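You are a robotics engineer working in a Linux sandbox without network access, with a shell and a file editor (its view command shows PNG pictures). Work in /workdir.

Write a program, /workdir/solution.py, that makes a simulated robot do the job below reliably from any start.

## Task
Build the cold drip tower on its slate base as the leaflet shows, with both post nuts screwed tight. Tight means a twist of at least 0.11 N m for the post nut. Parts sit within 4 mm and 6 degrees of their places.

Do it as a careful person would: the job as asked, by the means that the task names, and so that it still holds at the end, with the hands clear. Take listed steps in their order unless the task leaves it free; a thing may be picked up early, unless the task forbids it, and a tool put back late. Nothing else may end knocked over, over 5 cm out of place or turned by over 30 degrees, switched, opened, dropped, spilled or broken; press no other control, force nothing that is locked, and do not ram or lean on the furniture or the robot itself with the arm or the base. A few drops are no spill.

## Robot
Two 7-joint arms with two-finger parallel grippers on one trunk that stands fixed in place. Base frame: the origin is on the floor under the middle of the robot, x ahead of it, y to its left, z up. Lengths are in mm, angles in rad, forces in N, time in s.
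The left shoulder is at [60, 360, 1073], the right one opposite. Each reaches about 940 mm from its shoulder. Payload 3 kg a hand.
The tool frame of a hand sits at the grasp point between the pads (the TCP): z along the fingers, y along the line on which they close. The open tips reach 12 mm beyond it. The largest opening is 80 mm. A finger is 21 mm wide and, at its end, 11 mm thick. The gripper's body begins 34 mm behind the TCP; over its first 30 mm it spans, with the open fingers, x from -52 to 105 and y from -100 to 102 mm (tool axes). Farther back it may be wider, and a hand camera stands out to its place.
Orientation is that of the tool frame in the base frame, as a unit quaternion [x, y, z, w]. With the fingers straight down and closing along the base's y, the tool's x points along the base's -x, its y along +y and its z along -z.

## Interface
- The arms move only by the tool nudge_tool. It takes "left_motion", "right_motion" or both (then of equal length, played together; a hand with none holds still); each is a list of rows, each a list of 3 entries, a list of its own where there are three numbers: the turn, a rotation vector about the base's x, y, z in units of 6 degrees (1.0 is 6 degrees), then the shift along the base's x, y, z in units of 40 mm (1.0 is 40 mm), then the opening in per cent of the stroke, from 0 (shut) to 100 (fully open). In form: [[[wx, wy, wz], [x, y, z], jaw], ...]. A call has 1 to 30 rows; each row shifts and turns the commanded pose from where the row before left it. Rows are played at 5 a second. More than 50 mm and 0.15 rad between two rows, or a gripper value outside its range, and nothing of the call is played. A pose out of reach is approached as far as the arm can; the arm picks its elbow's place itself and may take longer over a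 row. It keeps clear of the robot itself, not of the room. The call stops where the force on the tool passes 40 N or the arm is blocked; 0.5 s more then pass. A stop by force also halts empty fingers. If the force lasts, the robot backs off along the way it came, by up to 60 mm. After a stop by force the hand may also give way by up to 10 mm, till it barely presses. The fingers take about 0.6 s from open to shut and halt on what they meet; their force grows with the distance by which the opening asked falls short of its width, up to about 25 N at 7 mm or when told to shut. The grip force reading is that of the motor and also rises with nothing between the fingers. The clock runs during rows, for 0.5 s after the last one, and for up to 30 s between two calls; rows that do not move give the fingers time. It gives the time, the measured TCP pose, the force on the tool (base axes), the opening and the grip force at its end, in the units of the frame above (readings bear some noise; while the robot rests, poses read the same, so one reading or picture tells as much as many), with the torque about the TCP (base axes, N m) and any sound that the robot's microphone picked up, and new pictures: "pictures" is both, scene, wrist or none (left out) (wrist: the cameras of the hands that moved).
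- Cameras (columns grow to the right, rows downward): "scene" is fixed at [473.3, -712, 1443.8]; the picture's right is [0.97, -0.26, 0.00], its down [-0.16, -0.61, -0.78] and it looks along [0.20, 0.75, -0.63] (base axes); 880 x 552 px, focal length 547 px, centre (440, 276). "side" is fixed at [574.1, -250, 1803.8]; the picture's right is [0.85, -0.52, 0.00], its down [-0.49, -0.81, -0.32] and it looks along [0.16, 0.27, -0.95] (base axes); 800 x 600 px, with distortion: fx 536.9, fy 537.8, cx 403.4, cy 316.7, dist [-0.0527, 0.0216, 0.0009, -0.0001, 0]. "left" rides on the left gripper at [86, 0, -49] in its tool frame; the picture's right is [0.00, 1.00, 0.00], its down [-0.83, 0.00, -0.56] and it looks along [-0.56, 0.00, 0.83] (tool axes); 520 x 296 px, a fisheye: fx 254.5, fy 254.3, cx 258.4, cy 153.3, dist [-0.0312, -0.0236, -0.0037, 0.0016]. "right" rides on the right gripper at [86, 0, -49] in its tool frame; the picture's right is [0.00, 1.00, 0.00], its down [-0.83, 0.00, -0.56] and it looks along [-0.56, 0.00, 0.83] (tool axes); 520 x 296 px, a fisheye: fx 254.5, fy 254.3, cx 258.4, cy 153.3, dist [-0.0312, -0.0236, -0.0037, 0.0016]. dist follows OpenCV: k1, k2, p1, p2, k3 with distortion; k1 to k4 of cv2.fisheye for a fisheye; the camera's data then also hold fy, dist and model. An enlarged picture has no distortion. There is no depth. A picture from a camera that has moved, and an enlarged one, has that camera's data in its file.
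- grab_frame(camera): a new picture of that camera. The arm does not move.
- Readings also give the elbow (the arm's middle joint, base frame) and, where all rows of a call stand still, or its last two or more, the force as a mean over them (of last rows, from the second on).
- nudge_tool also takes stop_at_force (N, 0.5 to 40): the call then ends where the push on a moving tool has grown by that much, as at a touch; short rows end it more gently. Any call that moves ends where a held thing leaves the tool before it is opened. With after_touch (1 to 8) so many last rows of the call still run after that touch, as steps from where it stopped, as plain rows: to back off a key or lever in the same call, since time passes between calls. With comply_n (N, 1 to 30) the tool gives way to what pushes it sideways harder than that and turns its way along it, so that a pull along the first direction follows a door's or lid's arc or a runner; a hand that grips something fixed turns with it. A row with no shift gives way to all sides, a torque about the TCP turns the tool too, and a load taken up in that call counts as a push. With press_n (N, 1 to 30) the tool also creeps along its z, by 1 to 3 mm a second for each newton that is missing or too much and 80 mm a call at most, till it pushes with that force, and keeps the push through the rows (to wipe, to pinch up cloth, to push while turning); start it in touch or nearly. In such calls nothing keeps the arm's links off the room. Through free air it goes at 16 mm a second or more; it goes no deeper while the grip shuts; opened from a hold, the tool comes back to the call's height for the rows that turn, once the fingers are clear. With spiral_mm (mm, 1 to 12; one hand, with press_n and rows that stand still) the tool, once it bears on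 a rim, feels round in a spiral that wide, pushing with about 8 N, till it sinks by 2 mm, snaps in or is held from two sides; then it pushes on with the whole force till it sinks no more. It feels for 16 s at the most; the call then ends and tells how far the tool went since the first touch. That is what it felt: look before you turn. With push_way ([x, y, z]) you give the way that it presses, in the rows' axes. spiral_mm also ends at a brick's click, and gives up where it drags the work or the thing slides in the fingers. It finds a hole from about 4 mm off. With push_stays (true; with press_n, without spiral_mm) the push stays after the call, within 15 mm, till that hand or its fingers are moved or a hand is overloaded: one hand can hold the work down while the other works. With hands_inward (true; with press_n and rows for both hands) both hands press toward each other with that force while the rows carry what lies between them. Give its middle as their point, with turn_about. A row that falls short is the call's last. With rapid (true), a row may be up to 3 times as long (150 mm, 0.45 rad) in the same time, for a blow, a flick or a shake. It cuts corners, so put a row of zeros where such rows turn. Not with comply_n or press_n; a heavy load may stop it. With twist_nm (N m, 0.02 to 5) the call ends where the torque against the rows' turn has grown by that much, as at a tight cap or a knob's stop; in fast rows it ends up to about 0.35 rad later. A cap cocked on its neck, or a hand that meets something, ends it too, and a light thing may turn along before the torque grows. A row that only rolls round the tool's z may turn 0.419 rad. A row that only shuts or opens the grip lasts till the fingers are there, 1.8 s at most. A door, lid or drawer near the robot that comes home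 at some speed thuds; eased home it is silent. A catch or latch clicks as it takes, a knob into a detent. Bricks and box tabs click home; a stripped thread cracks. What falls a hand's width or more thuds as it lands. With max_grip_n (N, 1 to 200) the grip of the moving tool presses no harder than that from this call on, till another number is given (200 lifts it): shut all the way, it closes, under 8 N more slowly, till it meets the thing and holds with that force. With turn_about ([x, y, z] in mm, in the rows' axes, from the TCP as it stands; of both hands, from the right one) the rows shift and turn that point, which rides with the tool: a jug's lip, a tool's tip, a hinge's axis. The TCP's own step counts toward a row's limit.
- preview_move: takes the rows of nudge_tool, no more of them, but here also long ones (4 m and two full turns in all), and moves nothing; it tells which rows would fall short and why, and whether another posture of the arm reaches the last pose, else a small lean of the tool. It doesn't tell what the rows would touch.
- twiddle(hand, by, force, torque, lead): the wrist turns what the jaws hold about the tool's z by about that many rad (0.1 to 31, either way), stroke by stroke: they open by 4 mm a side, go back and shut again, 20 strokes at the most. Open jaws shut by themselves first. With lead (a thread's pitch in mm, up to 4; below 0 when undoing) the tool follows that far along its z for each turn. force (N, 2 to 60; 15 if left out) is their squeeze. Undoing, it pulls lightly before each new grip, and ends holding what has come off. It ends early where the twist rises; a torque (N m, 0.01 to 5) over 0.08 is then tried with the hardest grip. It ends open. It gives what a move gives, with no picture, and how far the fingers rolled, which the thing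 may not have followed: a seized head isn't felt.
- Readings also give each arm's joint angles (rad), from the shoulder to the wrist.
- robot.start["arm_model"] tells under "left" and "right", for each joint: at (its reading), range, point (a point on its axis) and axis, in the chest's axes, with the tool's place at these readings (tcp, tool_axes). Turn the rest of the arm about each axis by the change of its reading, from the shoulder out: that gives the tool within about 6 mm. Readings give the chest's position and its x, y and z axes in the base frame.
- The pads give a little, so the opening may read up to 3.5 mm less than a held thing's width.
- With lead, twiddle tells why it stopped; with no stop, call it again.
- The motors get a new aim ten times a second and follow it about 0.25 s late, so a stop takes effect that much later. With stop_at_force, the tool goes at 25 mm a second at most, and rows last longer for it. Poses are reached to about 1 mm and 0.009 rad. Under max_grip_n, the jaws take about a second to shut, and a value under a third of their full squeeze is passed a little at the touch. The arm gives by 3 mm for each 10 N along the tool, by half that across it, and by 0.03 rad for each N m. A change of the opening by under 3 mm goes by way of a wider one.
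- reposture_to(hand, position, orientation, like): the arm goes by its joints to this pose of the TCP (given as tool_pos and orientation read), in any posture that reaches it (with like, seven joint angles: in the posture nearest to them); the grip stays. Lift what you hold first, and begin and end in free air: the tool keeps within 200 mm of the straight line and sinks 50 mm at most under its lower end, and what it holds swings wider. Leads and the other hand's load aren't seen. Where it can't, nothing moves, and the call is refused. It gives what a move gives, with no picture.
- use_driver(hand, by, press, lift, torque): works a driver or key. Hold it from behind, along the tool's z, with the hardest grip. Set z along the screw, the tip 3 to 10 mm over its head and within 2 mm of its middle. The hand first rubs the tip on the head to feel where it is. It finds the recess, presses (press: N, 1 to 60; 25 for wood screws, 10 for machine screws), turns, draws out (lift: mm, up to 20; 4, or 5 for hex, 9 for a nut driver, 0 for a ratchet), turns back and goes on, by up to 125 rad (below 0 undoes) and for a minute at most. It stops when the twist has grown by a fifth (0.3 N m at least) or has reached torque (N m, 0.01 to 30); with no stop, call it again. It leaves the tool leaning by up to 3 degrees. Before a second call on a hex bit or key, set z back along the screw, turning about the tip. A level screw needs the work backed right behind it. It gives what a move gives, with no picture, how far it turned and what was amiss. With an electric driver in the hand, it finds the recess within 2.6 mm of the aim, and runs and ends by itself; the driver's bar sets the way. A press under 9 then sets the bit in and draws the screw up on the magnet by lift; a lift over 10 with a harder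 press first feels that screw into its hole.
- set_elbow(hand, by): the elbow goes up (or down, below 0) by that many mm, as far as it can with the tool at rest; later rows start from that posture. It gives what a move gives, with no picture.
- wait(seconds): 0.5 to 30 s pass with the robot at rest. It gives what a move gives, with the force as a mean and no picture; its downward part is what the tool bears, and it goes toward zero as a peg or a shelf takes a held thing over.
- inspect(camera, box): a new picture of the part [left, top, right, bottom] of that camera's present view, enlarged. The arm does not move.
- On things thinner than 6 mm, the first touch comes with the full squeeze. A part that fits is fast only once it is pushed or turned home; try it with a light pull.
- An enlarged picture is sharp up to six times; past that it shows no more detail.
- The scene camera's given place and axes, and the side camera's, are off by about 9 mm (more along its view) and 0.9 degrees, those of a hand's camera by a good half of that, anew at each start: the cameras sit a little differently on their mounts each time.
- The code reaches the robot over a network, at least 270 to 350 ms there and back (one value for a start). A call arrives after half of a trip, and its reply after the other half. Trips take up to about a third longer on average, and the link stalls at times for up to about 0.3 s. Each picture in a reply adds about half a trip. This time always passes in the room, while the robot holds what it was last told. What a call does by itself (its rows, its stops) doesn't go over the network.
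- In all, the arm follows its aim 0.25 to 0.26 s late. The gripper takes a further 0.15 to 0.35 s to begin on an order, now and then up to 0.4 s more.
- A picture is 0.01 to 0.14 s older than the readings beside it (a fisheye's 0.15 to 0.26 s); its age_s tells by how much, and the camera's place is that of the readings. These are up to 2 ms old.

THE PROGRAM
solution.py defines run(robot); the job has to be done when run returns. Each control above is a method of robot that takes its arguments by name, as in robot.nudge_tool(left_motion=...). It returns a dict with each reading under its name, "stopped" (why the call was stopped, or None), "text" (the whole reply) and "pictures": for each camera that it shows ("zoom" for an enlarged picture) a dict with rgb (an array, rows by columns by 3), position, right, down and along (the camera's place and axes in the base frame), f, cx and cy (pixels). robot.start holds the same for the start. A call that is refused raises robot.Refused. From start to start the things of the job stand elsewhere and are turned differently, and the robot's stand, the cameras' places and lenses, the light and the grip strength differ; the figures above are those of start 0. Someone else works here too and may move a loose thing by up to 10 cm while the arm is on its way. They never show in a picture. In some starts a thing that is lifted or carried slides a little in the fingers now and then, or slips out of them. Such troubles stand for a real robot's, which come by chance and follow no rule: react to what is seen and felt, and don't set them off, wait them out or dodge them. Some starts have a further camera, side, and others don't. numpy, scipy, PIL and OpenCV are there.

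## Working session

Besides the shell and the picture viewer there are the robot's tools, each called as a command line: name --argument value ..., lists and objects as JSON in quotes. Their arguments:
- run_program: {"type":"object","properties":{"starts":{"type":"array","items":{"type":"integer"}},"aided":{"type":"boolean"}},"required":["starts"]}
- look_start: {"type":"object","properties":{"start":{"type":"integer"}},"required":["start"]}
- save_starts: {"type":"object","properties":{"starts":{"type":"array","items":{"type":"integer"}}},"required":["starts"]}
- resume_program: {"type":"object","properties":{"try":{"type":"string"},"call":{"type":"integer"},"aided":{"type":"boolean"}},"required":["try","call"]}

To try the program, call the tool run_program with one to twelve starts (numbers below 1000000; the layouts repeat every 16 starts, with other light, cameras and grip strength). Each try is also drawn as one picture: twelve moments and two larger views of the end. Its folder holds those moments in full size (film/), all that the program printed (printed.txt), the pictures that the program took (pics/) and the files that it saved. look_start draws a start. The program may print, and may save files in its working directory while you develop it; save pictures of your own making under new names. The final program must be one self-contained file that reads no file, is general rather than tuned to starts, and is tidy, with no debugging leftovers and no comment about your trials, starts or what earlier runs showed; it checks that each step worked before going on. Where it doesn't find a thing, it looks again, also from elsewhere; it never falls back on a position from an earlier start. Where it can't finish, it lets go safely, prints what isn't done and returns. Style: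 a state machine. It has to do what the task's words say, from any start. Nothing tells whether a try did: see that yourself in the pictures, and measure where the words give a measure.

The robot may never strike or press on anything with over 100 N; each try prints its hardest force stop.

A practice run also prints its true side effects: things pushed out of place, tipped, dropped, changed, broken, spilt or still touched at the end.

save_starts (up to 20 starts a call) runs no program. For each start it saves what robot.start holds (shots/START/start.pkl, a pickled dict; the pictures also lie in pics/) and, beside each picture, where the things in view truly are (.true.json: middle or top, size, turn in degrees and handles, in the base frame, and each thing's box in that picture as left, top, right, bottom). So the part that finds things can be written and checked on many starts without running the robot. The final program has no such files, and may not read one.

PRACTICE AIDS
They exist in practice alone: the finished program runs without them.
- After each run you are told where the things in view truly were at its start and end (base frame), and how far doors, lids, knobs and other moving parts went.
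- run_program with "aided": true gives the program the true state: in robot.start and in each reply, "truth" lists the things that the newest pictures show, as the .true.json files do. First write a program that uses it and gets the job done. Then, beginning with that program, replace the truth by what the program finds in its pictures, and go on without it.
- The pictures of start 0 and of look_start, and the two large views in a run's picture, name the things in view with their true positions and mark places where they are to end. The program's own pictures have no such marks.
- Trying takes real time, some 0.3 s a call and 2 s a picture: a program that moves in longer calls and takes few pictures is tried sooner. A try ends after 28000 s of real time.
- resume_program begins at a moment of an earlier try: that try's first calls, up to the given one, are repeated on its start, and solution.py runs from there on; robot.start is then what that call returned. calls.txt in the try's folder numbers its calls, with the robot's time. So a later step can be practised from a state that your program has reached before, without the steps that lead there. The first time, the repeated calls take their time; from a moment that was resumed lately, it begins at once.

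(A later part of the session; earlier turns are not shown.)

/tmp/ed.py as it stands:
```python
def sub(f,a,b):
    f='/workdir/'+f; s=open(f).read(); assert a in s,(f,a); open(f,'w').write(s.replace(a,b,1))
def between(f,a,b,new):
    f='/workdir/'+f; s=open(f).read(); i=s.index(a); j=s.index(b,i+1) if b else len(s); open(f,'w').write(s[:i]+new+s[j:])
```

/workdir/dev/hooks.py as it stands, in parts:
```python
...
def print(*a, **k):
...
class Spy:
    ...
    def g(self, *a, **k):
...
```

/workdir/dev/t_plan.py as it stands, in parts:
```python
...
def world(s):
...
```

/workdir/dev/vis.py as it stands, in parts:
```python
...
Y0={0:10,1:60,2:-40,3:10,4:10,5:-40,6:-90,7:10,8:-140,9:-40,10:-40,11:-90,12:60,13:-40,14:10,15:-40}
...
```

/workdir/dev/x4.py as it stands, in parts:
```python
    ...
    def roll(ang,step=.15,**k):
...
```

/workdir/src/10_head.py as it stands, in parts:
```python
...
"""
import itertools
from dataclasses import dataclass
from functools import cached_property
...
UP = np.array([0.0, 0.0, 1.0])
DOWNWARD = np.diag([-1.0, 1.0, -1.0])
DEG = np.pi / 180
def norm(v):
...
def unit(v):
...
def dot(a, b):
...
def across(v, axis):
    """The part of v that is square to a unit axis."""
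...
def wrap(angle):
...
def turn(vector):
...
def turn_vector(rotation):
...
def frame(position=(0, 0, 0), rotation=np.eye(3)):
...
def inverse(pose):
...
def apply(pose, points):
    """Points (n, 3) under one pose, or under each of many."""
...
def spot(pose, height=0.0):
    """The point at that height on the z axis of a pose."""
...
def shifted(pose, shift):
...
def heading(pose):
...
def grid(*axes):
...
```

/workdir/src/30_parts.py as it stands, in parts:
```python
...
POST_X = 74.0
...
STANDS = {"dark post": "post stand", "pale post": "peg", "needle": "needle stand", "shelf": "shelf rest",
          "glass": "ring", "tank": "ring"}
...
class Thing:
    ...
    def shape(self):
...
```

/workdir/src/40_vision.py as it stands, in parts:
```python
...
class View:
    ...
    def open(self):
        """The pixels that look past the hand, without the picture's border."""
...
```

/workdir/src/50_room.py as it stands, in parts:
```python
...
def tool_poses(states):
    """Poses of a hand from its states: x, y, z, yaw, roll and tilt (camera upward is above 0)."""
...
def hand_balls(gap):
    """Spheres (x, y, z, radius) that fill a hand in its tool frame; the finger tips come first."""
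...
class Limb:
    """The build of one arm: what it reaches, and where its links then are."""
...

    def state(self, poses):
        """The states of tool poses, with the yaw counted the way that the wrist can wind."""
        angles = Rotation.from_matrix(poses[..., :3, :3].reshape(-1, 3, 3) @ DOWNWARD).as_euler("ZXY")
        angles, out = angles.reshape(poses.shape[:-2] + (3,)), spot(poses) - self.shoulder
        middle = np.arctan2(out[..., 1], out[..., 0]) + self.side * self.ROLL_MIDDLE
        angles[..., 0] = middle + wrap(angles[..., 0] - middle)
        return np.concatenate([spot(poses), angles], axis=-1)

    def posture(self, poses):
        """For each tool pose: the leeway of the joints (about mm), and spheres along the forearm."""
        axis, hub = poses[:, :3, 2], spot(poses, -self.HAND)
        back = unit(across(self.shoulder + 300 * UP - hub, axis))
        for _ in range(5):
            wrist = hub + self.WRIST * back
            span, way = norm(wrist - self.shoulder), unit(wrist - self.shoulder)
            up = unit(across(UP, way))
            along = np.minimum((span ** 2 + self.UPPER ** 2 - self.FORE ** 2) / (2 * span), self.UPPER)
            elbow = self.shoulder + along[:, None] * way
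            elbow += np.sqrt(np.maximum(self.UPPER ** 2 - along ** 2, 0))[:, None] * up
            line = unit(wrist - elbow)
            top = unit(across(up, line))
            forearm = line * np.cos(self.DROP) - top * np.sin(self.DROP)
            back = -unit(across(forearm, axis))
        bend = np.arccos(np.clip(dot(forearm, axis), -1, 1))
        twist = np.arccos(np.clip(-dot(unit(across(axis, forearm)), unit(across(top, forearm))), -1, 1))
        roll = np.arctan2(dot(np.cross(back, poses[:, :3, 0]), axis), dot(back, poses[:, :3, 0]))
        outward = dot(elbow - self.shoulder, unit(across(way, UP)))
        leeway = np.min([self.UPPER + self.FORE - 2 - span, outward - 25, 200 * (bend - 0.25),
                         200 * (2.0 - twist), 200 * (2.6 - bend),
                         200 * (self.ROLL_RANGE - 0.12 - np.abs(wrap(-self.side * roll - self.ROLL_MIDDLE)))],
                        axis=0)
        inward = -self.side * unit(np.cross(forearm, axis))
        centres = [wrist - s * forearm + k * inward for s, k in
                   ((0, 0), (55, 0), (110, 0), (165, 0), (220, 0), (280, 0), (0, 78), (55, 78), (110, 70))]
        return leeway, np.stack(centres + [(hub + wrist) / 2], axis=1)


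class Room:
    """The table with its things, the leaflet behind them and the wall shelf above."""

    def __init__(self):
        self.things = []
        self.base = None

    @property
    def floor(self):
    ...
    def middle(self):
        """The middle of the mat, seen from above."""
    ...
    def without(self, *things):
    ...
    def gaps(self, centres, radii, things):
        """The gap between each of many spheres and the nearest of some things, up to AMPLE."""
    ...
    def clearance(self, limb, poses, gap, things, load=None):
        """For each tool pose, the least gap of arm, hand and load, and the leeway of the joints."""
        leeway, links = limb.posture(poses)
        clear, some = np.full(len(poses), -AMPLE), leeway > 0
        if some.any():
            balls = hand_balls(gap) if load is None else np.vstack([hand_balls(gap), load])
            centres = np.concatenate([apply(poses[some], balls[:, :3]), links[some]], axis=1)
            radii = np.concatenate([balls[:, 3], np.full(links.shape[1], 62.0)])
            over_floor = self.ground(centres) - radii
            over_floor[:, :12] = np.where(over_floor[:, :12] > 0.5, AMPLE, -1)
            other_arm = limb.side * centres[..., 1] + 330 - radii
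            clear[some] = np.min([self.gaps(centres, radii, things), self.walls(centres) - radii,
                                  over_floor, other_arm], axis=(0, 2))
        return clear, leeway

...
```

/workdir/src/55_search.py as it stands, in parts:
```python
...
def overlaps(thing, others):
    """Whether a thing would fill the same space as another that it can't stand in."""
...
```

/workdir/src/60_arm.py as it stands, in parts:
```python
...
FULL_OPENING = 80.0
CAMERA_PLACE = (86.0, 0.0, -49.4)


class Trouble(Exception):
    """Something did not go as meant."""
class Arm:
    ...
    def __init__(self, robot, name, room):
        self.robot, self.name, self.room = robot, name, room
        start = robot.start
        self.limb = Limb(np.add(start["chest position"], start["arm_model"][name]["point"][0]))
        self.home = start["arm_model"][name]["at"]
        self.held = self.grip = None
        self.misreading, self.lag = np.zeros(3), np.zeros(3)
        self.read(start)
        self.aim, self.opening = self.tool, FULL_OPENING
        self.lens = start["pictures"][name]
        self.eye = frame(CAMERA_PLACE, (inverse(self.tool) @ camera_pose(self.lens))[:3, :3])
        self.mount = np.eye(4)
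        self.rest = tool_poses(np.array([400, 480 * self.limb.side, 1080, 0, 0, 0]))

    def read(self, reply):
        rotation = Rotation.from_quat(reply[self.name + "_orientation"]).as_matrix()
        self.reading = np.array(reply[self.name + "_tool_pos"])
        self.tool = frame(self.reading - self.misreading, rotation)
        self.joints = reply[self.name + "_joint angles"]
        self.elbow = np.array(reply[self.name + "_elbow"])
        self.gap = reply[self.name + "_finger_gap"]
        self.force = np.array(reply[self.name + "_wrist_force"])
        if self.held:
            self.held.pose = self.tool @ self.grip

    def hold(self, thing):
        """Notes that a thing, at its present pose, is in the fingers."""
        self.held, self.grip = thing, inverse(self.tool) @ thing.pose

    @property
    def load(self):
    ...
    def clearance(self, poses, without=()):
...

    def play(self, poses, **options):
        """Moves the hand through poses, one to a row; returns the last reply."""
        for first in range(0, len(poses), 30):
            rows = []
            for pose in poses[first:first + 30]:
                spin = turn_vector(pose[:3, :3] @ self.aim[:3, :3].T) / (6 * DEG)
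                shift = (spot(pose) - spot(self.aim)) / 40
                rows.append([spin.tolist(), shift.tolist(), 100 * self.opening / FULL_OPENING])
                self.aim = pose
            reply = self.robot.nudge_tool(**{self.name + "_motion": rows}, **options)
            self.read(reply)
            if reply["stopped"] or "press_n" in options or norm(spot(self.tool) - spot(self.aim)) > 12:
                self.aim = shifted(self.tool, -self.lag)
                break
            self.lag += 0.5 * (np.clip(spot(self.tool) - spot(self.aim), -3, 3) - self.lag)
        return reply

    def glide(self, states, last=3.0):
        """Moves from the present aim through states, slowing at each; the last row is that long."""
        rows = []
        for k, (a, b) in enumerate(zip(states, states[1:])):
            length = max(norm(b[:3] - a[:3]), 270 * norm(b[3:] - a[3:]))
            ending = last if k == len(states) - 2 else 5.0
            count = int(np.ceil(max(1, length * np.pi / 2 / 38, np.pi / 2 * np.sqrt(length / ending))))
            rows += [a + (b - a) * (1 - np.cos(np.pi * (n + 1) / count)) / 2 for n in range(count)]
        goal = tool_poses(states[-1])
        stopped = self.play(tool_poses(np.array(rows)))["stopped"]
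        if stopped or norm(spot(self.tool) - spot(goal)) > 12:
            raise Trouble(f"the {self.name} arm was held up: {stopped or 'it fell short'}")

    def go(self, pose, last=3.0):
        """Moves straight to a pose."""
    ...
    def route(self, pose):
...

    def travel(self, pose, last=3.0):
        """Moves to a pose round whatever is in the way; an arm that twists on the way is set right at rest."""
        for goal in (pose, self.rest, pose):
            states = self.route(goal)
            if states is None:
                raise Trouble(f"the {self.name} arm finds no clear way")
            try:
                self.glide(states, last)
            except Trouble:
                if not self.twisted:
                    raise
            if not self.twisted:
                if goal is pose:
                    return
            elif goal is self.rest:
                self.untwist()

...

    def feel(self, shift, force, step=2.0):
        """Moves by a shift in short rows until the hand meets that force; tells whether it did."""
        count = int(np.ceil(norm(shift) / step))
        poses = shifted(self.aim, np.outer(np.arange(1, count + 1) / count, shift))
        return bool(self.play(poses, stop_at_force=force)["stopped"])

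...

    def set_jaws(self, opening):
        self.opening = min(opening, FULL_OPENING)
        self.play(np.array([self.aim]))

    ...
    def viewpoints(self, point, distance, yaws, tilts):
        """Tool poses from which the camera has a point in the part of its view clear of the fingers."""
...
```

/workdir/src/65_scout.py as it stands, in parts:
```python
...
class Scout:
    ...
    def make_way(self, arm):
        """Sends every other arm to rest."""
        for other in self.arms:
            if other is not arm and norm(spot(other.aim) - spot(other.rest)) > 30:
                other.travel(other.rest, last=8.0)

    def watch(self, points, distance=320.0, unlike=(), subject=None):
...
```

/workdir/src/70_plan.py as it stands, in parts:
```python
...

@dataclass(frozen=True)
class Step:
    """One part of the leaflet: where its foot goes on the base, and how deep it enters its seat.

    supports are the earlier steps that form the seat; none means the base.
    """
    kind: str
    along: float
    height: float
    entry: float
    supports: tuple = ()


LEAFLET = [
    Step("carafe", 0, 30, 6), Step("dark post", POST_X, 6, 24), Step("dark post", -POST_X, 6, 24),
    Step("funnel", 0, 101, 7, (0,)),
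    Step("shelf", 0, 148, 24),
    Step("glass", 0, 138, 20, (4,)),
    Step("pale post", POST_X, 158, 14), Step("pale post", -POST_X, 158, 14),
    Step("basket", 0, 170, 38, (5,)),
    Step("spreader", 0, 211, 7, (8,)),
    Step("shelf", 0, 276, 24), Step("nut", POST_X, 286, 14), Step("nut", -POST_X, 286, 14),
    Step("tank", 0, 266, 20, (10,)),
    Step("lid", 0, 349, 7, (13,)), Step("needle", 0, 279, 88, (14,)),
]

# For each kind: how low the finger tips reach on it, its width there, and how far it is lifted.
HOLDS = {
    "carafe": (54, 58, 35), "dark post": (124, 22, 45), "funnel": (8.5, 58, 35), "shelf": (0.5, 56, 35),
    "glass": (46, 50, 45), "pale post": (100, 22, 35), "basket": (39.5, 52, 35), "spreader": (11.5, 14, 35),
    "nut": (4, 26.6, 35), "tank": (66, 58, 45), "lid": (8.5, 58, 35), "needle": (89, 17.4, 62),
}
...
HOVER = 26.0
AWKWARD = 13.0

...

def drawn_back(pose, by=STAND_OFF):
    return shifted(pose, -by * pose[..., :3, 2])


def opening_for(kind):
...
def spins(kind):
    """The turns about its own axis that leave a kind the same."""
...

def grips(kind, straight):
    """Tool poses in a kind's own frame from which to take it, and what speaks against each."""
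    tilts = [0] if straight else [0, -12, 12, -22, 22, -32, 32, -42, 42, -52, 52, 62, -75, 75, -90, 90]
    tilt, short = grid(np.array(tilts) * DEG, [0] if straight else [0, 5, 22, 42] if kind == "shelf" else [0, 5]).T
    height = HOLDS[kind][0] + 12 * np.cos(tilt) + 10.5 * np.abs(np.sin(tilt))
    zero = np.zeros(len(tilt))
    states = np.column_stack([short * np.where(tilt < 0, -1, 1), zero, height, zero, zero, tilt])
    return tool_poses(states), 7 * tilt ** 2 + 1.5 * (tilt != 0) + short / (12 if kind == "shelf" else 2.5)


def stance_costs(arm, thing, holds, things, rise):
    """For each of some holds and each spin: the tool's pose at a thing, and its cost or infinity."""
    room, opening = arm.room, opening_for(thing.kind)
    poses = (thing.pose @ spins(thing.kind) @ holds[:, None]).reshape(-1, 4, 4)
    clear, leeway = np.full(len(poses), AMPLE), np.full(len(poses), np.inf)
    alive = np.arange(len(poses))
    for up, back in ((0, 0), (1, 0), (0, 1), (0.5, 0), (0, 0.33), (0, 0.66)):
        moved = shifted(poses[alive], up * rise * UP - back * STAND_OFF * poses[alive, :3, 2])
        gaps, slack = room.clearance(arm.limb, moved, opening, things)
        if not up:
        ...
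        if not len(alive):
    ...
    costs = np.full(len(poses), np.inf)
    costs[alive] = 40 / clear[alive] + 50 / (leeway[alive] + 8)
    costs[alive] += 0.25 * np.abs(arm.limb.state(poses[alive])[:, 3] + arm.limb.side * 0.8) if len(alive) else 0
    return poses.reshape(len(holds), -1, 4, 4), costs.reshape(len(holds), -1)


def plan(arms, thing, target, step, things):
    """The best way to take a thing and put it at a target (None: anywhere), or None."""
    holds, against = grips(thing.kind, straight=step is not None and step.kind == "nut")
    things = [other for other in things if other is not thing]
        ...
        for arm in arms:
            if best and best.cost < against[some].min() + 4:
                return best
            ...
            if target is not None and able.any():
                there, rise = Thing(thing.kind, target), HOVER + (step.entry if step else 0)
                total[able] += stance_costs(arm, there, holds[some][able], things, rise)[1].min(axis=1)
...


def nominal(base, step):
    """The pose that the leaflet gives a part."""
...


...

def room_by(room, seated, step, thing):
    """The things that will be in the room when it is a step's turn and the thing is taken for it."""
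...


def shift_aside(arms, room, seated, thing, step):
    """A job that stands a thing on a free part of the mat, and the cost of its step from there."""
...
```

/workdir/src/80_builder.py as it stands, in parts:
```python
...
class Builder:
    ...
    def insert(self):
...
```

```bash
cd /workdir && python3 - <<'EOF'
import sys; sys.path.insert(0,'/tmp')
from ed import *
f='src/60_arm.py'
sub(f,'''CAMERA_PLACE = (86.0, 0.0, -49.4)
''','''CAMERA_PLACE = (86.0, 0.0, -49.4)
SAG_PER_NEWTON = 0.55
''')
sub(f,'''        self.home = start["arm_model"][name]["at"]
        self.held = self.grip = None
''','''        self.held = self.grip = self.width = None
        self.shunned = []
''')
sub(f,'''np.array([400, 480 * self.limb.side, 1080, 0, 0, 0])''','''np.array([575, 520 * self.limb.side, 1090, 0, 0, 0])''')
sub(f,'''        self.elbow = np.array(reply[self.name + "_elbow"])
''','')
sub(f,'''        self.force = np.array(reply[self.name + "_wrist_force"])
''','')
sub(f,'''        self.held, self.grip = thing, inverse(self.tool) @ thing.pose
''','''        self.held, self.grip, self.width = thing, inverse(self.tool) @ thing.pose, self.gap
''')
between(f,'    def play(','    def glide(','''    def play(self, poses, **options):
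        """Moves the hand through poses, one to a row; returns why it was stopped, or None."""
        for first in range(0, len(poses), 30):
            rows = []
            for pose in poses[first:first + 30]:
                spin = turn_vector(pose[:3, :3] @ self.aim[:3, :3].T) / (6 * DEG)
                shift = (spot(pose) - spot(self.aim)) / 40
                rows.append([spin.tolist(), shift.tolist(), 100 * self.opening / FULL_OPENING])
                self.aim = pose
            reply = self.robot.nudge_tool(**{self.name + "_motion": rows}, **options)
            self.read(reply)
            miss, pressed = spot(self.tool) - spot(self.aim), options.get("press_n", 0)
            cut_short = reply["stopped"] or norm(miss) > 12
            if cut_short or pressed:
                sag = 0 if cut_short else SAG_PER_NEWTON * pressed
                self.aim = shifted(self.tool, sag * self.tool[:3, 2] - self.lag)
            else:
                self.lag += 0.5 * (np.clip(miss, -3, 3) - self.lag)
                self.aim = shifted(self.aim, miss - np.clip(miss, -3, 3))
            if self.held and self.gap < self.width - 5:
                self.held = None
                raise Trouble(f"the {self.name} hand has lost what it held")
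            if cut_short:
                return reply["stopped"] or "it fell short"
        return None

''')
between(f,'''        goal = tool_poses(states[-1])
''','    def go(','''        stopped = self.play(tool_poses(np.array(rows)))
        if stopped:
            raise Trouble(f"the {self.name} arm was held up: {stopped}")

''')
between(f,'    def travel(','    def feel(','''    def follow(self, pose, last):
        states = self.route(pose)
        if states is None:
            raise Trouble(f"the {self.name} arm finds no clear way")
        self.glide(states, last)

    def travel(self, pose, last=3.0):
        """Moves to a pose round whatever is in the way; an arm that twists on the way is set right first."""
        try:
            self.follow(pose, last)
        except Trouble:
            if abs(self.joints[2]) < 1.3:
                raise
        if abs(self.joints[2]) >= 1.3:
            self.retire()
            self.follow(pose, last)

    def retire(self):
        """Goes to rest, and takes up the plain posture there."""
        if norm(spot(self.aim) - spot(self.rest)) > 30:
            self.follow(self.rest, last=8.0)
        if abs(self.joints[2]) > 0.4:
            out = spot(self.rest) - self.limb.shoulder
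            swing = -self.limb.side * np.arctan2(out[1], out[0])
            self.read(self.robot.reposture_to(
                hand=self.name, position=spot(self.rest).tolist(), like=[swing, 0, 0, 2.05, 0, 1.1, swing],
                orientation=Rotation.from_matrix(self.rest[:3, :3]).as_quat().tolist()))
            self.aim = self.rest

''')
sub(f,'''return bool(self.play(poses, stop_at_force=force)["stopped"])''','''return bool(self.play(poses, stop_at_force=force))''')
sub(f,'''return bool(self.play(poses, stop_at_force=force)["stopped"])''','''return bool(self.play(poses, stop_at_force=force))''')
sub(f,'''    def set_jaws(''','''    def roll(self, angle, step, **options):
        """Rolls the hand about its own z, as far as the wrist goes; returns why it was stopped, or None."""
        wound = -self.limb.side * (self.joints[6] - Limb.ROLL_MIDDLE)
        angle = np.clip(wound + angle, 0.25 - Limb.ROLL_RANGE, Limb.ROLL_RANGE - 0.25) - wound
        angles = np.linspace(0, angle, int(abs(angle) / step) + 2)[1:]
        return self.play(self.aim @ frame(rotation=turn(np.outer(angles, UP))), **options)

    def set_jaws(''')
f='src/65_scout.py'
sub(f,'''            if other is not arm and norm(spot(other.aim) - spot(other.rest)) > 30:
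                other.travel(other.rest, last=8.0)
''','''            if other is not arm:
                other.retire()
''')
EOF
grep -n "def frame" -A6 src/10_head.py; python3 - <<'EOF'
exec(open('/workdir/dev/t_plan.py').read().split("if __name__")[0])
for s in (8,6,2,0,1):
    room,arms,T=world(s); room.things=[room.base]; top=spot(room.base.pose,30)
    for arm in arms:
        o=[]
        for yaw, tilt, distance, aside in ((0, 0, 330, 170), (0, 0, 330, -110), (-65, 0, 240, 0), (0, -18, 260, 0),(0, 0, 330, 0), (80, 0, 240, 0), (165, 10, 240, 0), (165, 34, 260, 0)):
            pose = arm.viewpoints(top + [0, arm.limb.side * aside, 0], distance,[-arm.limb.side * yaw * DEG], [tilt * DEG])
            c,l=arm.clearance(pose); o.append(int(l[0]))
        print(Y0[s],arm.name,o)
EOF
```

```text
61:def frame(position=(0, 0, 0), rotation=np.eye(3)):
62-    position, rotation = np.asarray(position, float), np.asarray(rotation, float)
63-    pose = np.zeros(np.broadcast_shapes(position.shape[:-1], rotation.shape[:-2]) + (4, 4))
64-    pose[..., :3, :3], pose[..., :3, 3], pose[..., 3, 3] = rotation, position, 1
65-    return pose
66-
67-
-140 left [140, -33, 11, 95, 42, 28, 43, 105]
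-140 right [76, 140, 89, 28, 110, 126, 85, 33]
-90 left [132, 1, 32, 80, 73, 58, 76, 97]
-90 right [82, 114, 75, 37, 128, 132, 93, 46]
-40 left [114, 35, 42, 66, 103, 86, 106, 82]
-40 right [91, 85, 62, 47, 145, 125, 103, 60]
10 left [99, 67, 54, 54, 130, 110, 110, 68]
10 right [105, 54, 49, 59, 119, 101, 114, 73]
60 left [87, 98, 67, 43, 139, 133, 99, 54]
60 right [121, 21, 38, 71, 91, 75, 95, 88]
```

```bash
cd /workdir && python3 - <<'EOF'
import sys; sys.path.insert(0,'/tmp')
from ed import *
sub('src/10_head.py','import itertools\n','import contextlib\nimport itertools\n')
f='src/60_arm.py'
between(f,'''            self.read(self.robot.reposture_to(''','    def feel(','''            with contextlib.suppress(self.robot.Refused):
                self.read(self.robot.reposture_to(
                    hand=self.name, position=spot(self.rest).tolist(), like=[swing, 0, 0, 2.05, 0, 1.1, swing],
                    orientation=Rotation.from_matrix(self.rest[:3, :3]).as_quat().tolist()))
                self.aim = self.rest

''')
f='src/70_plan.py'
between(f,'LEAFLET = [','# For each kind','''LEAFLET = [
    Step("carafe", 0, 30, 6), Step("dark post", POST_X, 6, 24), Step("dark post", -POST_X, 6, 24),
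    Step("funnel", 0, 101, 7, (0,)),
    Step("shelf", 0, 148, 24, (1, 2)),
    Step("glass", 0, 138, 20, (4,)), Step("pale post", POST_X, 158, 14, (1,)), Step("pale post", -POST_X, 158, 14, (2,)),
    Step("basket", 0, 170, 38, (5,)),
    Step("spreader", 0, 211, 7, (8,)),
    Step("shelf", 0, 276, 24, (6, 7)), Step("nut", POST_X, 294, 6, (6,)), Step("nut", -POST_X, 294, 6, (7,)),
    Step("tank", 0, 266, 20, (10,)),
    Step("lid", 0, 349, 7, (13,)), Step("needle", 0, 279, 88, (14,)),
]
NUT_TRAVEL = 8.0

''')
sub(f,'"nut": (4, 26.6, 35)','"nut": (4, 27, 35)')
sub(f,'"needle": (89, 17.4, 62)','"needle": (89, 17.6, 62)')
between(f,'@dataclass\nclass Job','def drawn_back','''@dataclass
class Job:
    """A thing to be taken by an arm at a tool pose and put at a target; step is None off the tower."""
    thing: Thing
    target: np.ndarray
    step: Step
    arm: Arm
    pick: np.ndarray
    cost: float
    origin: np.ndarray = None
    tries: int = 0

    @property
    def entry(self):
        return entry(self.thing.kind, self.step)


def entry(kind, step):
    """How deep a kind enters its seat on the tower, or else its stand."""
    return step.entry if step else HOLDS[kind][2] - HOVER


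''')
sub(f,'def grips(kind, straight):','def grips(kind):')
between(f,'    tilts = [0] if straight','    height = HOLDS','''    tilts = [0, -12, 12, -22, 22, -32, 32, -42, 42, -52, 52, 62, -75, 75, -90, 90]
    tilt, short = grid(np.array(tilts) * DEG, [0, 5, 22, 42] if kind == "shelf" else [0, 5]).T
''')
sub(f,'''    costs[alive] = 40 / clear[alive] + 50 / (leeway[alive] + 8)
    costs[alive] += 0.25 * np.abs(arm.limb.state(poses[alive])[:, 3] + arm.limb.side * 0.8) if len(alive) else 0
''','''    if len(alive):
        costs[alive] = 40 / clear[alive] + 50 / (leeway[alive] + 8)
        costs[alive] += 0.25 * np.abs(arm.limb.state(poses[alive])[:, 3] + arm.limb.side * 0.8)
    for pose in arm.shunned:
        costs += 12 * np.exp(-np.sum(((poses - pose) * [2, 2, 2, 0.03]) ** 2, axis=(1, 2)))
''')
sub(f,'''grips(thing.kind, straight=step is not None and step.kind == "nut")''','grips(thing.kind)')
sub(f,'''HOVER + (step.entry if step else 0)''','''HOVER + entry(thing.kind, step)''')
between(f,'def nominal(','def room_by','''def screwing(arms, nut, step, things):
    """The job of taking a nut on its post from straight above, to screw it down; or None."""
    down = Thing("nut", shifted(frame(spot(nut.pose)), (nominal(arms[0].room.base, step)[2, 3] - NUT_TRAVEL
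                                                        - spot(nut.pose)[2]) * UP))
    hold = tool_poses(np.array([[0, 0, 19.0, 0, 0, 0]]))
    jobs = []
    for arm in arms:
        picks, costs = stance_costs(arm, down, hold, [other for other in things if other is not nut], 0)
        jobs.append(Job(nut, down.pose, step, arm, picks[0, costs.argmin()], costs.min()))
    return min((job for job in jobs if np.isfinite(job.cost)), key=lambda job: job.cost, default=None)


def nominal(base, step):
    """The pose that the leaflet gives a part."""
    return base.pose @ frame([step.along, 0, step.height])


def seat(base, step, supports, near):
    """The pose of a part on its supports as they stand, spun about its axis as near a pose as it goes.

    It errs toward the leaflet's place, so that the play of the parts does not add up.
    """
    pose = nominal(base, step)
    if supports:
        mouths = np.array([spot(other.pose, spot(pose, step.entry)[2] - spot(other.pose)[2]) for other in supports])
        pose[:2, 3] += 0.75 * (mouths.mean(axis=0) - spot(pose))[:2]
        skew = (mouths[0] - mouths[-1]) @ pose[:3, 1] / (2 * POST_X)
        pose[:3, :3] = turn(0.5 * skew * UP) @ pose[:3, :3]
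    spin = wrap(heading(near) - heading(pose))
    return pose @ frame(rotation=turn((np.round(spin / np.pi) * np.pi if step.kind == "shelf" else spin) * UP))


''')
EOF
sed -i 's/if t.kind in(.needle.,.dark post.)\]/if t.kind in("needle","dark post","pale post")]/' dev/t_plan.py; timeout 550 python3 dev/t_plan2.py 0 1 2 3 4 5 6 7 > /tmp/p1.txt & timeout 550 python3 dev/t_plan2.py 8 9 10 11 12 13 14 15; wait; cat /tmp/p1.txt
```

```text
8 carR4 darL5t-12 darR4 funL9 sheR21t32s42 glaR5 palL4 palR3 basL8t-12 sprR12t-12 sheR12t-32s5 nutL10t-22 nutR8t-22 tanR7t-22 lidR7 neeR18t-32 172s
9 carL4 darL4 darR4 funL9 sheR11s22 glaL5 palL3 palR3 basR6 sprR11t-12 sheL12t-22s22 nutL7 nutR10t22 tanR7t-32 lidR8t-12 neeR17t-32 162s
0 carL3 darL4 darR4 funR6 sheL10t-12 glaL4 palL3 palR3 basL5 sprR11t-12 sheR25t52s42 nutL14t22s5 nutR9t-22 tanR7t-32 lidR8t-22 neeR17t-32 211s
1 *basL11t-22 carL4 darL4 darR4 funL6 sheL7 glaL4 palL3 palR3 basL6 sprR11t-12 sheR26t52s42 nutL8t-12 nutR7 tanR7t-22 lidL8 neeR18t-32 174s
```

```bash
cd /workdir && python3 - <<'EOF'
exec(open('/workdir/dev/t_plan.py').read().split("if __name__")[0])
for s in (14,0,1,8):
    room,arms,T=world(s); print(s,Y0[s],[(t.kind,*t.middle[:2].round().astype(int).tolist()) for t in T])
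room,arms,T=world(14); g=[t for t in T if t.kind=='glass'][0]; st=LEAFLET[5]
t0=time.time(); j=plan(arms,g,None,None,room.things); print(j and j.cost,time.time()-t0)
j=plan(arms,g,nominal(room.base,st),st,room_by(room,{},st,g)); print(j and j.cost)
for drop in room_by(room,{},st,g):
    if drop is not g and norm(drop.middle[:2]-g.middle[:2])<170:
        j=plan(arms,g,nominal(room.base,st),st,[t for t in room_by(room,{},st,g) if t is not drop]); print(drop.kind,drop.middle,j and j.cost)
EOF
```

```text
14 10 [('dark post', 825, 335), ('pale post', 745, 335), ('shelf', 825, 135), ('dark post', 825, -315), ('pale post', 745, -315), ('shelf', 825, -115), ('carafe', 590, 173), ('funnel', 544, 56), ('glass', 914, 63), ('basket', 667, 198), ('spreader', 908, -248), ('tank', 599, -155), ('lid', 566, -291), ('needle', 605, -231), ('nut', 893, 309), ('nut', 764, -173)]
0 10 [('dark post', 825, 335), ('pale post', 745, 335), ('shelf', 825, 135), ('dark post', 825, -315), ('pale post', 745, -315), ('shelf', 825, -115), ('carafe', 588, 195), ('funnel', 541, 32), ('glass', 580, 347), ('basket', 689, 366), ('spreader', 665, -293), ('tank', 710, -155), ('lid', 571, -304), ('needle', 605, -231), ('nut', 870, 404), ('nut', 890, -345)]
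1 60 [('dark post', 825, 385), ('pale post', 745, 385), ('shelf', 825, 185), ('dark post', 825, -265), ('pale post', 745, -265), ('shelf', 825, -65), ('carafe', 539, 173), ('funnel', 597, 363), ('glass', 546, 35), ('basket', 908, 322), ('spreader', 686, -265), ('tank', 710, -105), ('lid', 542, -208), ('needle', 605, -181), ('nut', 716, 286), ('nut', 619, -264)]
8 -140 [('dark post', 825, 185), ('pale post', 745, 185), ('shelf', 825, -15), ('dark post', 825, -465), ('pale post', 745, -465), ('shelf', 825, -265), ('carafe', 564, -168), ('funnel', 731, 105), ('glass', 710, 25), ('basket', 669, 189), ('spreader', 809, -408), ('tank', 912, -411), ('lid', 673, -390), ('needle', 605, -381), ('nut', 878, 132), ('nut', 561, -428)]
None 0.09722185134887695
None
```

```bash
cd /workdir && python3 - <<'EOF'
exec(open('/workdir/dev/t_plan.py').read().split("if __name__")[0])
room,arms,T=world(14); g=[t for t in T if t.kind=='glass'][0]; print(g.pose[:3,3])
holds,ag=grips('glass'); things=room.without(g)
for h in holds[::2]:
    poses=(g.pose@spins('glass')@h); c,l=room.clearance(arms[0].limb,poses,70,things); k=np.argmax(np.minimum(c,l))
    balls=hand_balls(70); own=(g.distance(apply(poses,balls[:,:3]))-balls[:,3]).min(1)
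    print(round(np.degrees(np.arccos(-h[2,2]))*np.sign(h[2,0])),round(l.max()),round(c[k]),round(l[k]),round(own[k],1))
import json
for s in (14,0,1,3,5):
  for f in glob.glob(f'/workdir/shots/{s}/pics/*scene.true.json'):
    print([t for t in json.load(open(f))['things'] if 'glass' in t['name']])
EOF
```

```text
[914.  63. 748.]
0 -101 -40 -101 9.7
-12 -62 -40 -62 9.6
12 -62 -40 -62 9.6
-22 -35 -40 -38 9.5
22 -35 -40 -40 9.5
-32 -15 -40 -37 9.5
32 -15 -40 -39 9.5
-42 -3 -40 -37 9.5
42 -3 -40 -31 9.5
-52 -3 -40 -31 9.5
52 -4 -40 -38 9.5
62 -3 -40 -37 9.6
-75 -4 -40 -31 9.7
75 -4 -40 -40 9.7
-90 -19 -40 -24 9.9
90 -18 -40 -32 9.9
[{'name': 'brew glass', 'centre': [914.0, 63.0, 783.0], 'size': [50.0, 49.0, 70.0], 'yaw': -114.0, 'tilt': 0, 'foot_top_z': [748.0, 818.0], 'box': [616, 288, 654, 334]}]
[{'name': 'brew glass', 'centre': [580.0, 347.0, 783.0], 'size': [50.0, 49.0, 70.0], 'yaw': -55.0, 'tilt': 0, 'foot_top_z': [748.0, 818.0], 'box': [373, 186, 379, 211]}]
[{'name': 'brew glass', 'centre': [546.0, 35.0, 783.0], 'size': [50.0, 49.0, 70.0], 'yaw': -148.0, 'tilt': 0, 'foot_top_z': [748.0, 818.0], 'box': [530, 315, 562, 358]}]
[{'name': 'brew glass', 'centre': [710.0, 175.0, 783.0], 'size': [50.0, 49.0, 70.0], 'yaw': -90.0, 'tilt': 0, 'foot_top_z': [748.0, 818.0], 'box': [401, 323, 435, 370]}]
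[{'name': 'brew glass', 'centre': [909.0, 272.0, 783.0], 'size': [50.0, 49.0, 70.0], 'yaw': -131.0, 'tilt': 0, 'foot_top_z': [748.0, 818.0], 'box': [370, 120, 399, 162]}]
```

```bash
cd /workdir && python3 - <<'EOF'
import sys; sys.path.insert(0,'/tmp')
from ed import *
f='src/70_plan.py'
sub(f,'''[0, 5, 22, 42] if kind == "shelf" else [0, 5]).T''','''[0, 5, 22, 42] if kind == "shelf" else [0, 4.5, 8]).T''')
between(f,'def shift_aside',None,'''def free_places(room, thing):
    """Poses in which a thing can stand clear of all else, the handiest first."""
    others = room.without(thing) + [Thing(step.kind, nominal(room.base, step)) for step in LEAFLET]
    if thing.kind in ("dark post", "needle", "glass", "tank"):
        stands = [other for other in room.things if other.kind == STANDS[thing.kind]]
        poses = [frame(spot(stand.pose), room.base.pose[:3, :3]) for stand in stands]
        return [pose for pose in poses if not overlaps(Thing(thing.kind, pose), others)]
    places, poses = room.places(20, border=-50), []
    points = np.column_stack([places, np.full(len(places), room.floor + 5)])
    space = np.min([other.distance(points) for other in others], axis=0) - thing.shape.radius * (thing.kind != "shelf")
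    worth = np.minimum(space, 75) - 0.25 * np.abs(places[:, 0] - spot(room.base.pose)[0] + 20)
    worth -= 0.08 * norm(places - thing.middle[:2]) + 1000 * (space < 25)
    for _ in range(8):
        place = places[worth.argmax()]
        worth[norm(places - place) < 60] = -np.inf
        pose, balls = frame([*place, room.floor], room.base.pose[:3, :3]), thing.shape.balls
        if room.gaps(apply(pose, balls[:, :3]), balls[:, 3], others).min() > 15:
            poses.append(pose)
    return poses


def shift_aside(arms, room, seated, thing, step, limit):
    """A job that stands a thing elsewhere, if that and its step from there cost less than a limit."""
    others, best = [other for other in room_by(room, seated, step, thing) if other is not thing], None
    for pose in free_places(room, thing):
        later = plan(arms, Thing(thing.kind, pose), nominal(room.base, step), step, others, limit - 4)
        job = later and plan(arms, thing, pose, None, room.things, limit - later.cost)
        if job:
            best, limit = job, job.cost + later.cost - 3
    return best


def next_job(arms, room, seated, vetted):
    """The next step of the leaflet; but first a part is moved that would be hard to get at its turn."""
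    todo = [step for step in LEAFLET if step not in seated]
    first = None
    for kind in dict.fromkeys(step.kind for step in todo):
        things = [thing for thing in room.things if thing.kind == kind and thing not in seated.values()]
        turns = [step for step in todo if step.kind == kind]
        if kind != todo[0].kind and all(thing in vetted for thing in things):
            continue
        jobs = {(thing, step): plan(arms, thing, nominal(room.base, step), step, room_by(room, seated, step, thing))
                for thing in things for step in turns}
        costs = {pair: job.cost if job else 1000 for pair, job in jobs.items()}
        pairs = min((list(zip(order, turns)) for order in itertools.permutations(things)),
                    key=lambda pairs: sum(costs[pair] for pair in pairs))
        for thing, step in pairs:
            if costs[thing, step] > AWKWARD and (thing not in vetted or step is todo[0]):
                job = shift_aside(arms, room, seated, thing, step, costs[thing, step] - 2)
                if job:
                    return job
            vetted.append(thing)
            if step is todo[0]:
                first = jobs[thing, step]
    return first
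''')
between(f,'def plan(','    holds, against','''def plan(arms, thing, target, step, things, limit=1000):
    """The best way to take a thing and put it at a target, if one costs less than a limit."""
''')
between(f,'''            if best and best.cost < against''','def screwing','''            if limit < against[some].min() + 4:
                return best
            picks, costs = stance_costs(arm, thing, holds[some], things, HOLDS[thing.kind][2])
            total = against[some] + costs.min(axis=1)
            able = total < limit
            if able.any():
                there, rise = Thing(thing.kind, target), HOVER + entry(thing.kind, step)
                total[able] += stance_costs(arm, there, holds[some][able], things, rise)[1].min(axis=1)
            k = total.argmin()
            if total[k] < limit:
                best, limit = Job(thing, target, step, arm, picks[k, costs[k].argmin()], total[k]), total[k]
    return best


''')
sub(f,'AWKWARD = 13.0','AWKWARD = 17.0')
EOF
export OMP_NUM_THREADS=1 OPENBLAS_NUM_THREADS=1; timeout 550 python3 dev/t_plan2.py 0 1 2 3 4 5 6 7 > /tmp/p1.txt & timeout 550 python3 dev/t_plan2.py 14 8 9 10 11 12 13 15; wait; cat /tmp/p1.txt
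```

```text
14 *glaL20t42s8 carL4 darL4 darR4 funR6 sheL10t-12 glaR5 palL3 palR3 basL6 sprR16t-22 sheR11t-22s22 nutR13t-22 nutL9t-22 tanR4 lidR8t-22 neeR17t-32 28s
8 carR4 darL5t-12 darR4 funL9 sheR21t32s42 glaR5 palL4 palR3 basL8t-12 sprR12t-12 sheR12t-32s5 nutL10t-22 nutR8t-22 tanR7t-22 lidR7 neeR18t-32 19s
9 carL4 darL4 darR4 funL9 sheR11s22 glaL5 palL3 palR3 basR6 sprR11t-12 sheL12t-22s22 nutL7 nutR10t22 tanR7t-32 lidR8t-12 neeR17t-32 23s
10 *nutL8t12 carL4 darL4 darR4 funL7 sheR11s22 glaL5 palL3 palR3 basL8t-12 sprR13t-12 sheL12t-22s22 nutL6 nutR14t42!R1!R2 tanR7t-32 lidR8 neeR17t-32 65s
11 carL3 darL5 darR4 funR7 sheR7 glaL14t-32s4 palL3 palR3 basR5 sprL12t-12 sheL16t-32s22 nutL6 nutL9t-22 tanR3 lidR10t22 neeR17t-32 27s
12 carL4 darL4 darR4 funL7 sheL7 glaL7t-22 palL3 palR3 basL6 sprR12t-12 sheR13t-22s22 nutL7 nutR9t-22 tanL5 lidL6 neeR18t-32 33s
13 *nutL8t12 carL3 darL4 darR4 funL6 sheR8 glaL8t-22 palL3 palR3 basR5 sprR11t12 sheL13t-32s5 nutL6 nutL15t-32 tanR4 lidR9 neeR17t-32 35s
15 carL3 darL4 darR4 funR5 sheR8 glaL5 palL3 palR3 basL11t-12 sprR15t-22 sheL12t-22s22 nutL8t22 nutR8 tanR6t-12 lidR9 neeR17t-32 25s
0 carL3 darL4 darR4 funR6 sheL10t-12 glaL4 palL3 palR3 basL5 sprR11t-12 sheR25t52s42 nutR9t-22 nutL13t-22s8 tanR7t-32 lidR8t-22 neeR17t-32 21s
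1 carL4 darL4 darR4 funL6 sheL7 glaL4 palL3 palR3 *basL7t-22 basL6 sprR11t-12 sheR26t52s42 nutL8t-12 nutR7 tanR7t-32 lidL8 neeR18t-32 28s
2 *glaR14t42 carL3 darL4 darR4 funL7 sheR9s5 glaR4 palL3 palR3 basL6 sprR11t-12 sheL12t-22s22 nutL6 nutR9t-12 tanR4 lidR7 neeR17t-32 29s
3 carL4 darL4 darR4 funL7 sheR11t-12s5 glaL4 palL3 palR3 basL5 sprR11t-12 sheL11t-22s22 nutL6 nutL7 tanR6t-22 lidL8 neeR17t-32 25s
4 carL3 darL4 darR4 funL7 sheL10t-12 glaL5 palL3 palR3 basL7 sprR11t-12 sheR11t-22s22 nutL6 nutR6 tanR5 lidL7 neeR17t-32 20s
5 carL3 darL4 darR4 funL8 sheR8 glaL9t-22 palL3 palR3 basL6 sprR11t-12 sheL12t-22s22 nutL6 nutR7 tanR6t-22 lidR8 neeR17t-32 26s
6 carL4 darL5 darR4 funR6 sheR11s42 glaL6 palL3 palR3 basL6 sprR12t-12 sheL16t-32s22 nutL9t-22 nutR10t-22 tanR8t-32 lidR8 neeR17t-32 36s
7 *basL10t32 carL4 darL4 darR4 funL7 sheR11t-12s5 glaL4 palL3 palR3 basL6 sprR16t-22 sheL11t-22s22 nutL12t-42 nutR8 tanL4 lidR8t-22 neeR17t-32 33s
```

```bash
cd /workdir && export OMP_NUM_THREADS=1 OPENBLAS_NUM_THREADS=1; cat > /tmp/t.py <<'EOF'
exec(open('/workdir/dev/t_plan.py').read().split("if __name__")[0])
def desc(j):
    if not j: return None
    g=inverse(j.thing.pose)@j.pick; c,l=j.arm.room.clearance(j.arm.limb,np.array([j.pick,drawn_back(j.pick)]),opening_for(j.thing.kind),TH)
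    return (j.arm.name,round(j.cost),round(np.degrees(np.arccos(min(1,-g[2,2])))*np.sign(g[2,0])),round(norm(g[:2,3])),(j.arm.limb.state(j.pick)[3:]/DEG).round(),c.round(),l.round())
for s in (0,1,8):
    room,arms,T=world(s)
    for t in T:
        if t.kind=='shelf': room.things.append(Thing('shelf rest',shifted(t.pose,-10*UP)))
    seated={}
    for k in range(4):
        st=LEAFLET[k]; t=[t for t in T if t.kind==st.kind and t not in seated.values()][0]; t.pose=nominal(room.base,st); seated[st]=t
    for t in [t for t in T if t.kind=='shelf']:
        for k in (4,10):
            TH=[o for o in room_by(room,seated,LEAFLET[k],t) if o is not t]
            print(s,t.middle,k,desc(plan(arms,t,nominal(room.base,LEAFLET[k]),LEAFLET[k],TH)))
room,arms,T=world(10); print(Y0[10],[(t.kind,*t.middle[:2].round().astype(int).tolist()) for t in T])
EOF
python3 /tmp/t.py
```

```text
0 [825. 135. 763.] 4 ('left', 10, -12, 0, array([-90.,   0., -12.]), array([14., 40.]), array([11., 20.]))
0 [825. 135. 763.] 10 ('left', 11, -22, 22, array([-90.,   0., -22.]), array([15., 40.]), array([20., 29.]))
0 [ 825. -115.  763.] 4 None
0 [ 825. -115.  763.] 10 ('right', 25, 52, 42, array([-90.,   0.,  52.]), array([ 7., 39.]), array([14., 23.]))
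1 [825. 185. 763.] 4 ('left', 7, 0, 0, array([-90.,   0.,   0.]), array([14., 40.]), array([14., 20.]))
1 [825. 185. 763.] 10 ('left', 12, -32, 5, array([-90.,   0., -32.]), array([14., 40.]), array([24., 33.]))
1 [825. -65. 763.] 4 None
1 [825. -65. 763.] 10 ('right', 26, 52, 42, array([-90.,   0.,  52.]), array([ 7., 39.]), array([10., 21.]))
8 [825. -15. 763.] 4 ('right', 21, 32, 42, array([-90.,   0.,  32.]), array([ 8., 30.]), array([ 2., 16.]))
8 [825. -15. 763.] 10 None
8 [ 825. -265.  763.] 4 ('right', 6, 0, 0, array([90.,  0.,  0.]), array([14., 40.]), array([28., 34.]))
8 [ 825. -265.  763.] 10 ('right', 12, -32, 5, array([ 90.,   0., -32.]), array([14., 34.]), array([27., 32.]))
-40 [('dark post', 825, 285), ('pale post', 745, 285), ('shelf', 825, 85), ('dark post', 825, -365), ('pale post', 745, -365), ('shelf', 825, -165), ('carafe', 555, 32), ('funnel', 713, 183), ('glass', 617, 116), ('basket', 842, 225), ('spreader', 884, -416), ('tank', 710, -205), ('lid', 570, -396), ('needle', 605, -281), ('nut', 756, -31), ('nut', 915, -254)]
```

```bash
cd /workdir && export OMP_NUM_THREADS=1 OPENBLAS_NUM_THREADS=1; cat > /tmp/t.py <<'EOF'
exec(open('/workdir/dev/t_plan.py').read().split("if __name__")[0])
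room,arms,T=world(10); seated={}
for k in range(11):
    st=LEAFLET[k]; t=[t for t in T if t.kind==st.kind and t not in seated.values()][0]; t.pose=nominal(room.base,st); seated[st]=t
t=[t for t in T if t.kind=='nut'][1]; a=arms[1]; a.aim=a.rest
for k in (11,12):
    j=plan(arms,t,nominal(room.base,LEAFLET[k]),LEAFLET[k],room.things); print(j.arm.name,j.cost,a.limb.state(j.pick)/[1,1,1,DEG,DEG,DEG],a.limb.state(drawn_back(j.pick))/[1,1,1,DEG,DEG,DEG])
    a.gap=a.opening=47
    S=np.linspace(a.limb.state(a.rest),a.limb.state(drawn_back(j.pick)),16); print(*a.clearance(tool_poses(S)),sep='\n'); print(a.route(drawn_back(j.pick)))
EOF
python3 /tmp/t.py
```

```text
right 14.540256561430182 [ 915.   -254.    767.94  218.      0.     42.  ] [ 883.36 -278.72  812.53  218.      0.     42.  ]
[ 40.  40.  40.  40.  40.  40.  40.  40.  40.  40.  40.  40. -40. -40. -40.  40.]
[ 45.26  71.52  96.27 118.61 138.03 154.48 148.49 127.7  102.04  72.38  39.84   5.58 -28.05 -33.25  -9.18  33.28]
None
right 14.375420995228378 [ 915.   -254.    767.94  218.      0.     42.  ] [ 883.36 -278.72  812.53  218.      0.     42.  ]
[ 40.  40.  40.  40.  40.  40.  40.  40.  40.  40.  40.  40. -40. -40. -40.  40.]
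[ 45.26  71.52  96.27 118.61 138.03 154.48 148.49 127.7  102.04  72.38  39.84   5.58 -28.05 -33.25  -9.18  33.28]
None
```

```bash
cd /workdir && export OMP_NUM_THREADS=1 OPENBLAS_NUM_THREADS=1; python3 - <<'EOF'
import sys; sys.path.insert(0,'/tmp')
from ed import *
f='src/50_room.py'
between(f,'    def state(self, poses):','class Room','''    def state(self, poses):
        """The states of tool poses, with the yaw counted the way that the wrist can wind."""
        many = poses.reshape(-1, 4, 4)
        angles, out = Rotation.from_matrix(many[:, :3, :3] @ DOWNWARD).as_euler("ZXY"), spot(many) - self.shoulder
        about = np.arctan2(out[:, 1], out[:, 0]) + self.side * (self.ROLL_MIDDLE + self.posture(many)[2])
        angles[:, 0] = about + wrap(angles[:, 0] - about)
        return np.column_stack([spot(many), angles]).reshape(poses.shape[:-2] + (6,))

    def posture(self, poses):
        """For each tool pose: the joints' leeway (about mm), spheres along the forearm, and the wrist's roll."""
        axis, hub = poses[:, :3, 2], spot(poses, -self.HAND)
        back = unit(across(self.shoulder + 300 * UP - hub, axis))
        for _ in range(5):
            wrist = hub + self.WRIST * back
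            span, way = norm(wrist - self.shoulder), unit(wrist - self.shoulder)
            up = unit(across(UP, way))
            along = np.minimum((span ** 2 + self.UPPER ** 2 - self.FORE ** 2) / (2 * span), self.UPPER)
            elbow = self.shoulder + along[:, None] * way
            elbow += np.sqrt(np.maximum(self.UPPER ** 2 - along ** 2, 0))[:, None] * up
            line = unit(wrist - elbow)
            top = unit(across(up, line))
            forearm = line * np.cos(self.DROP) - top * np.sin(self.DROP)
            back = -unit(across(forearm, axis))
        bend = np.arccos(np.clip(dot(forearm, axis), -1, 1))
        twist = np.arccos(np.clip(-dot(unit(across(axis, forearm)), unit(across(top, forearm))), -1, 1))
        roll = np.arctan2(dot(np.cross(back, poses[:, :3, 0]), axis), dot(back, poses[:, :3, 0]))
        roll = wrap(-self.side * roll - self.ROLL_MIDDLE)
        outward = dot(elbow - self.shoulder, unit(across(way, UP)))
        angles = np.min([bend - 0.25, 2.6 - bend, 2.0 - twist, self.ROLL_RANGE - 0.12 - np.abs(roll)], axis=0)
        leeway = np.min([self.UPPER + self.FORE - 2 - span, outward - 25, 200 * angles], axis=0)
        inward = -self.side * unit(np.cross(forearm, axis))
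        centres = [wrist - s * forearm + k * inward for s, k in
                   ((0, 0), (55, 0), (110, 0), (165, 0), (220, 0), (280, 0), (0, 78), (55, 78), (110, 70))]
        return leeway, np.stack(centres + [(hub + wrist) / 2], axis=1), roll


''')
sub(f,'leeway, links = limb.posture(poses)','leeway, links, _ = limb.posture(poses)')
EOF
python3 - <<'EOF'
exec(open('/workdir/dev/vis.py').read())
for s in (1,-1):
    l=Limb(np.array([60,360*s,1073.]))
    P=tool_poses(grid([660],[100*s],[900],np.arange(-240,241,60)*DEG,[0],[0])); print((l.state(P)[:,3]/DEG).round(), ((np.arctan2(-260*s,600)+s*(l.ROLL_MIDDLE+l.posture(P)[2]))/DEG).round())
EOF
python3 /tmp/t.py
```

```text
[-240. -180. -120.  -60.    0.   60. -240. -180. -120.] [-240. -180. -120.  -60.   -0.   60. -240. -180. -120.]
[120. 180. 240. -60.  -0.  60. 120. 180. 240.] [120. 180. 240. -60.   0.  60. 120. 180. 240.]
right 14.605954530583121 [ 910.72 -255.39  767.06   18.      0.    -22.  ] [ 889.34 -262.34  822.69   18.      0.    -22.  ]
[40.   40.   40.   40.   40.   40.   40.   40.   40.   40.   40.   40.   40.   40.   30.03 18.39]
[ 45.26  60.04  76.15  93.32 111.33 110.26  99.75  90.16  81.59  74.13  67.89  63.02  59.71  58.24  54.9   33.81]
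[[ 575.   -520.   1090.      0.      0.      0.  ]
 [ 789.98 -384.44  959.95    0.14    0.     -0.28]
 [ 889.34 -262.34  963.      0.31    0.     -0.38]
 [ 889.34 -262.34  822.69    0.31    0.     -0.38]]
right 14.443808437349457 [ 915.   -254.    767.94 -142.      0.     42.  ] [ 883.36 -278.72  812.53 -142.      0.     42.  ]
[40. 40. 40. 40. 40. 40. 40. 40. 40. 40. 40. 40. 40. 40. 40. 40.]
[ 45.26  72.56 100.31 127.31 140.42 123.88 109.86  98.78  90.67  85.2   81.65  78.94  75.72  70.51  61.96  33.28]
[[ 575.   -520.   1090.      0.      0.      0.  ]
 [ 603.7  -401.63 1049.69   -0.47    0.      0.52]
 [ 883.36 -278.72  963.     -2.48    0.      0.73]
 [ 883.36 -278.72  812.53   -2.48    0.      0.73]]
```

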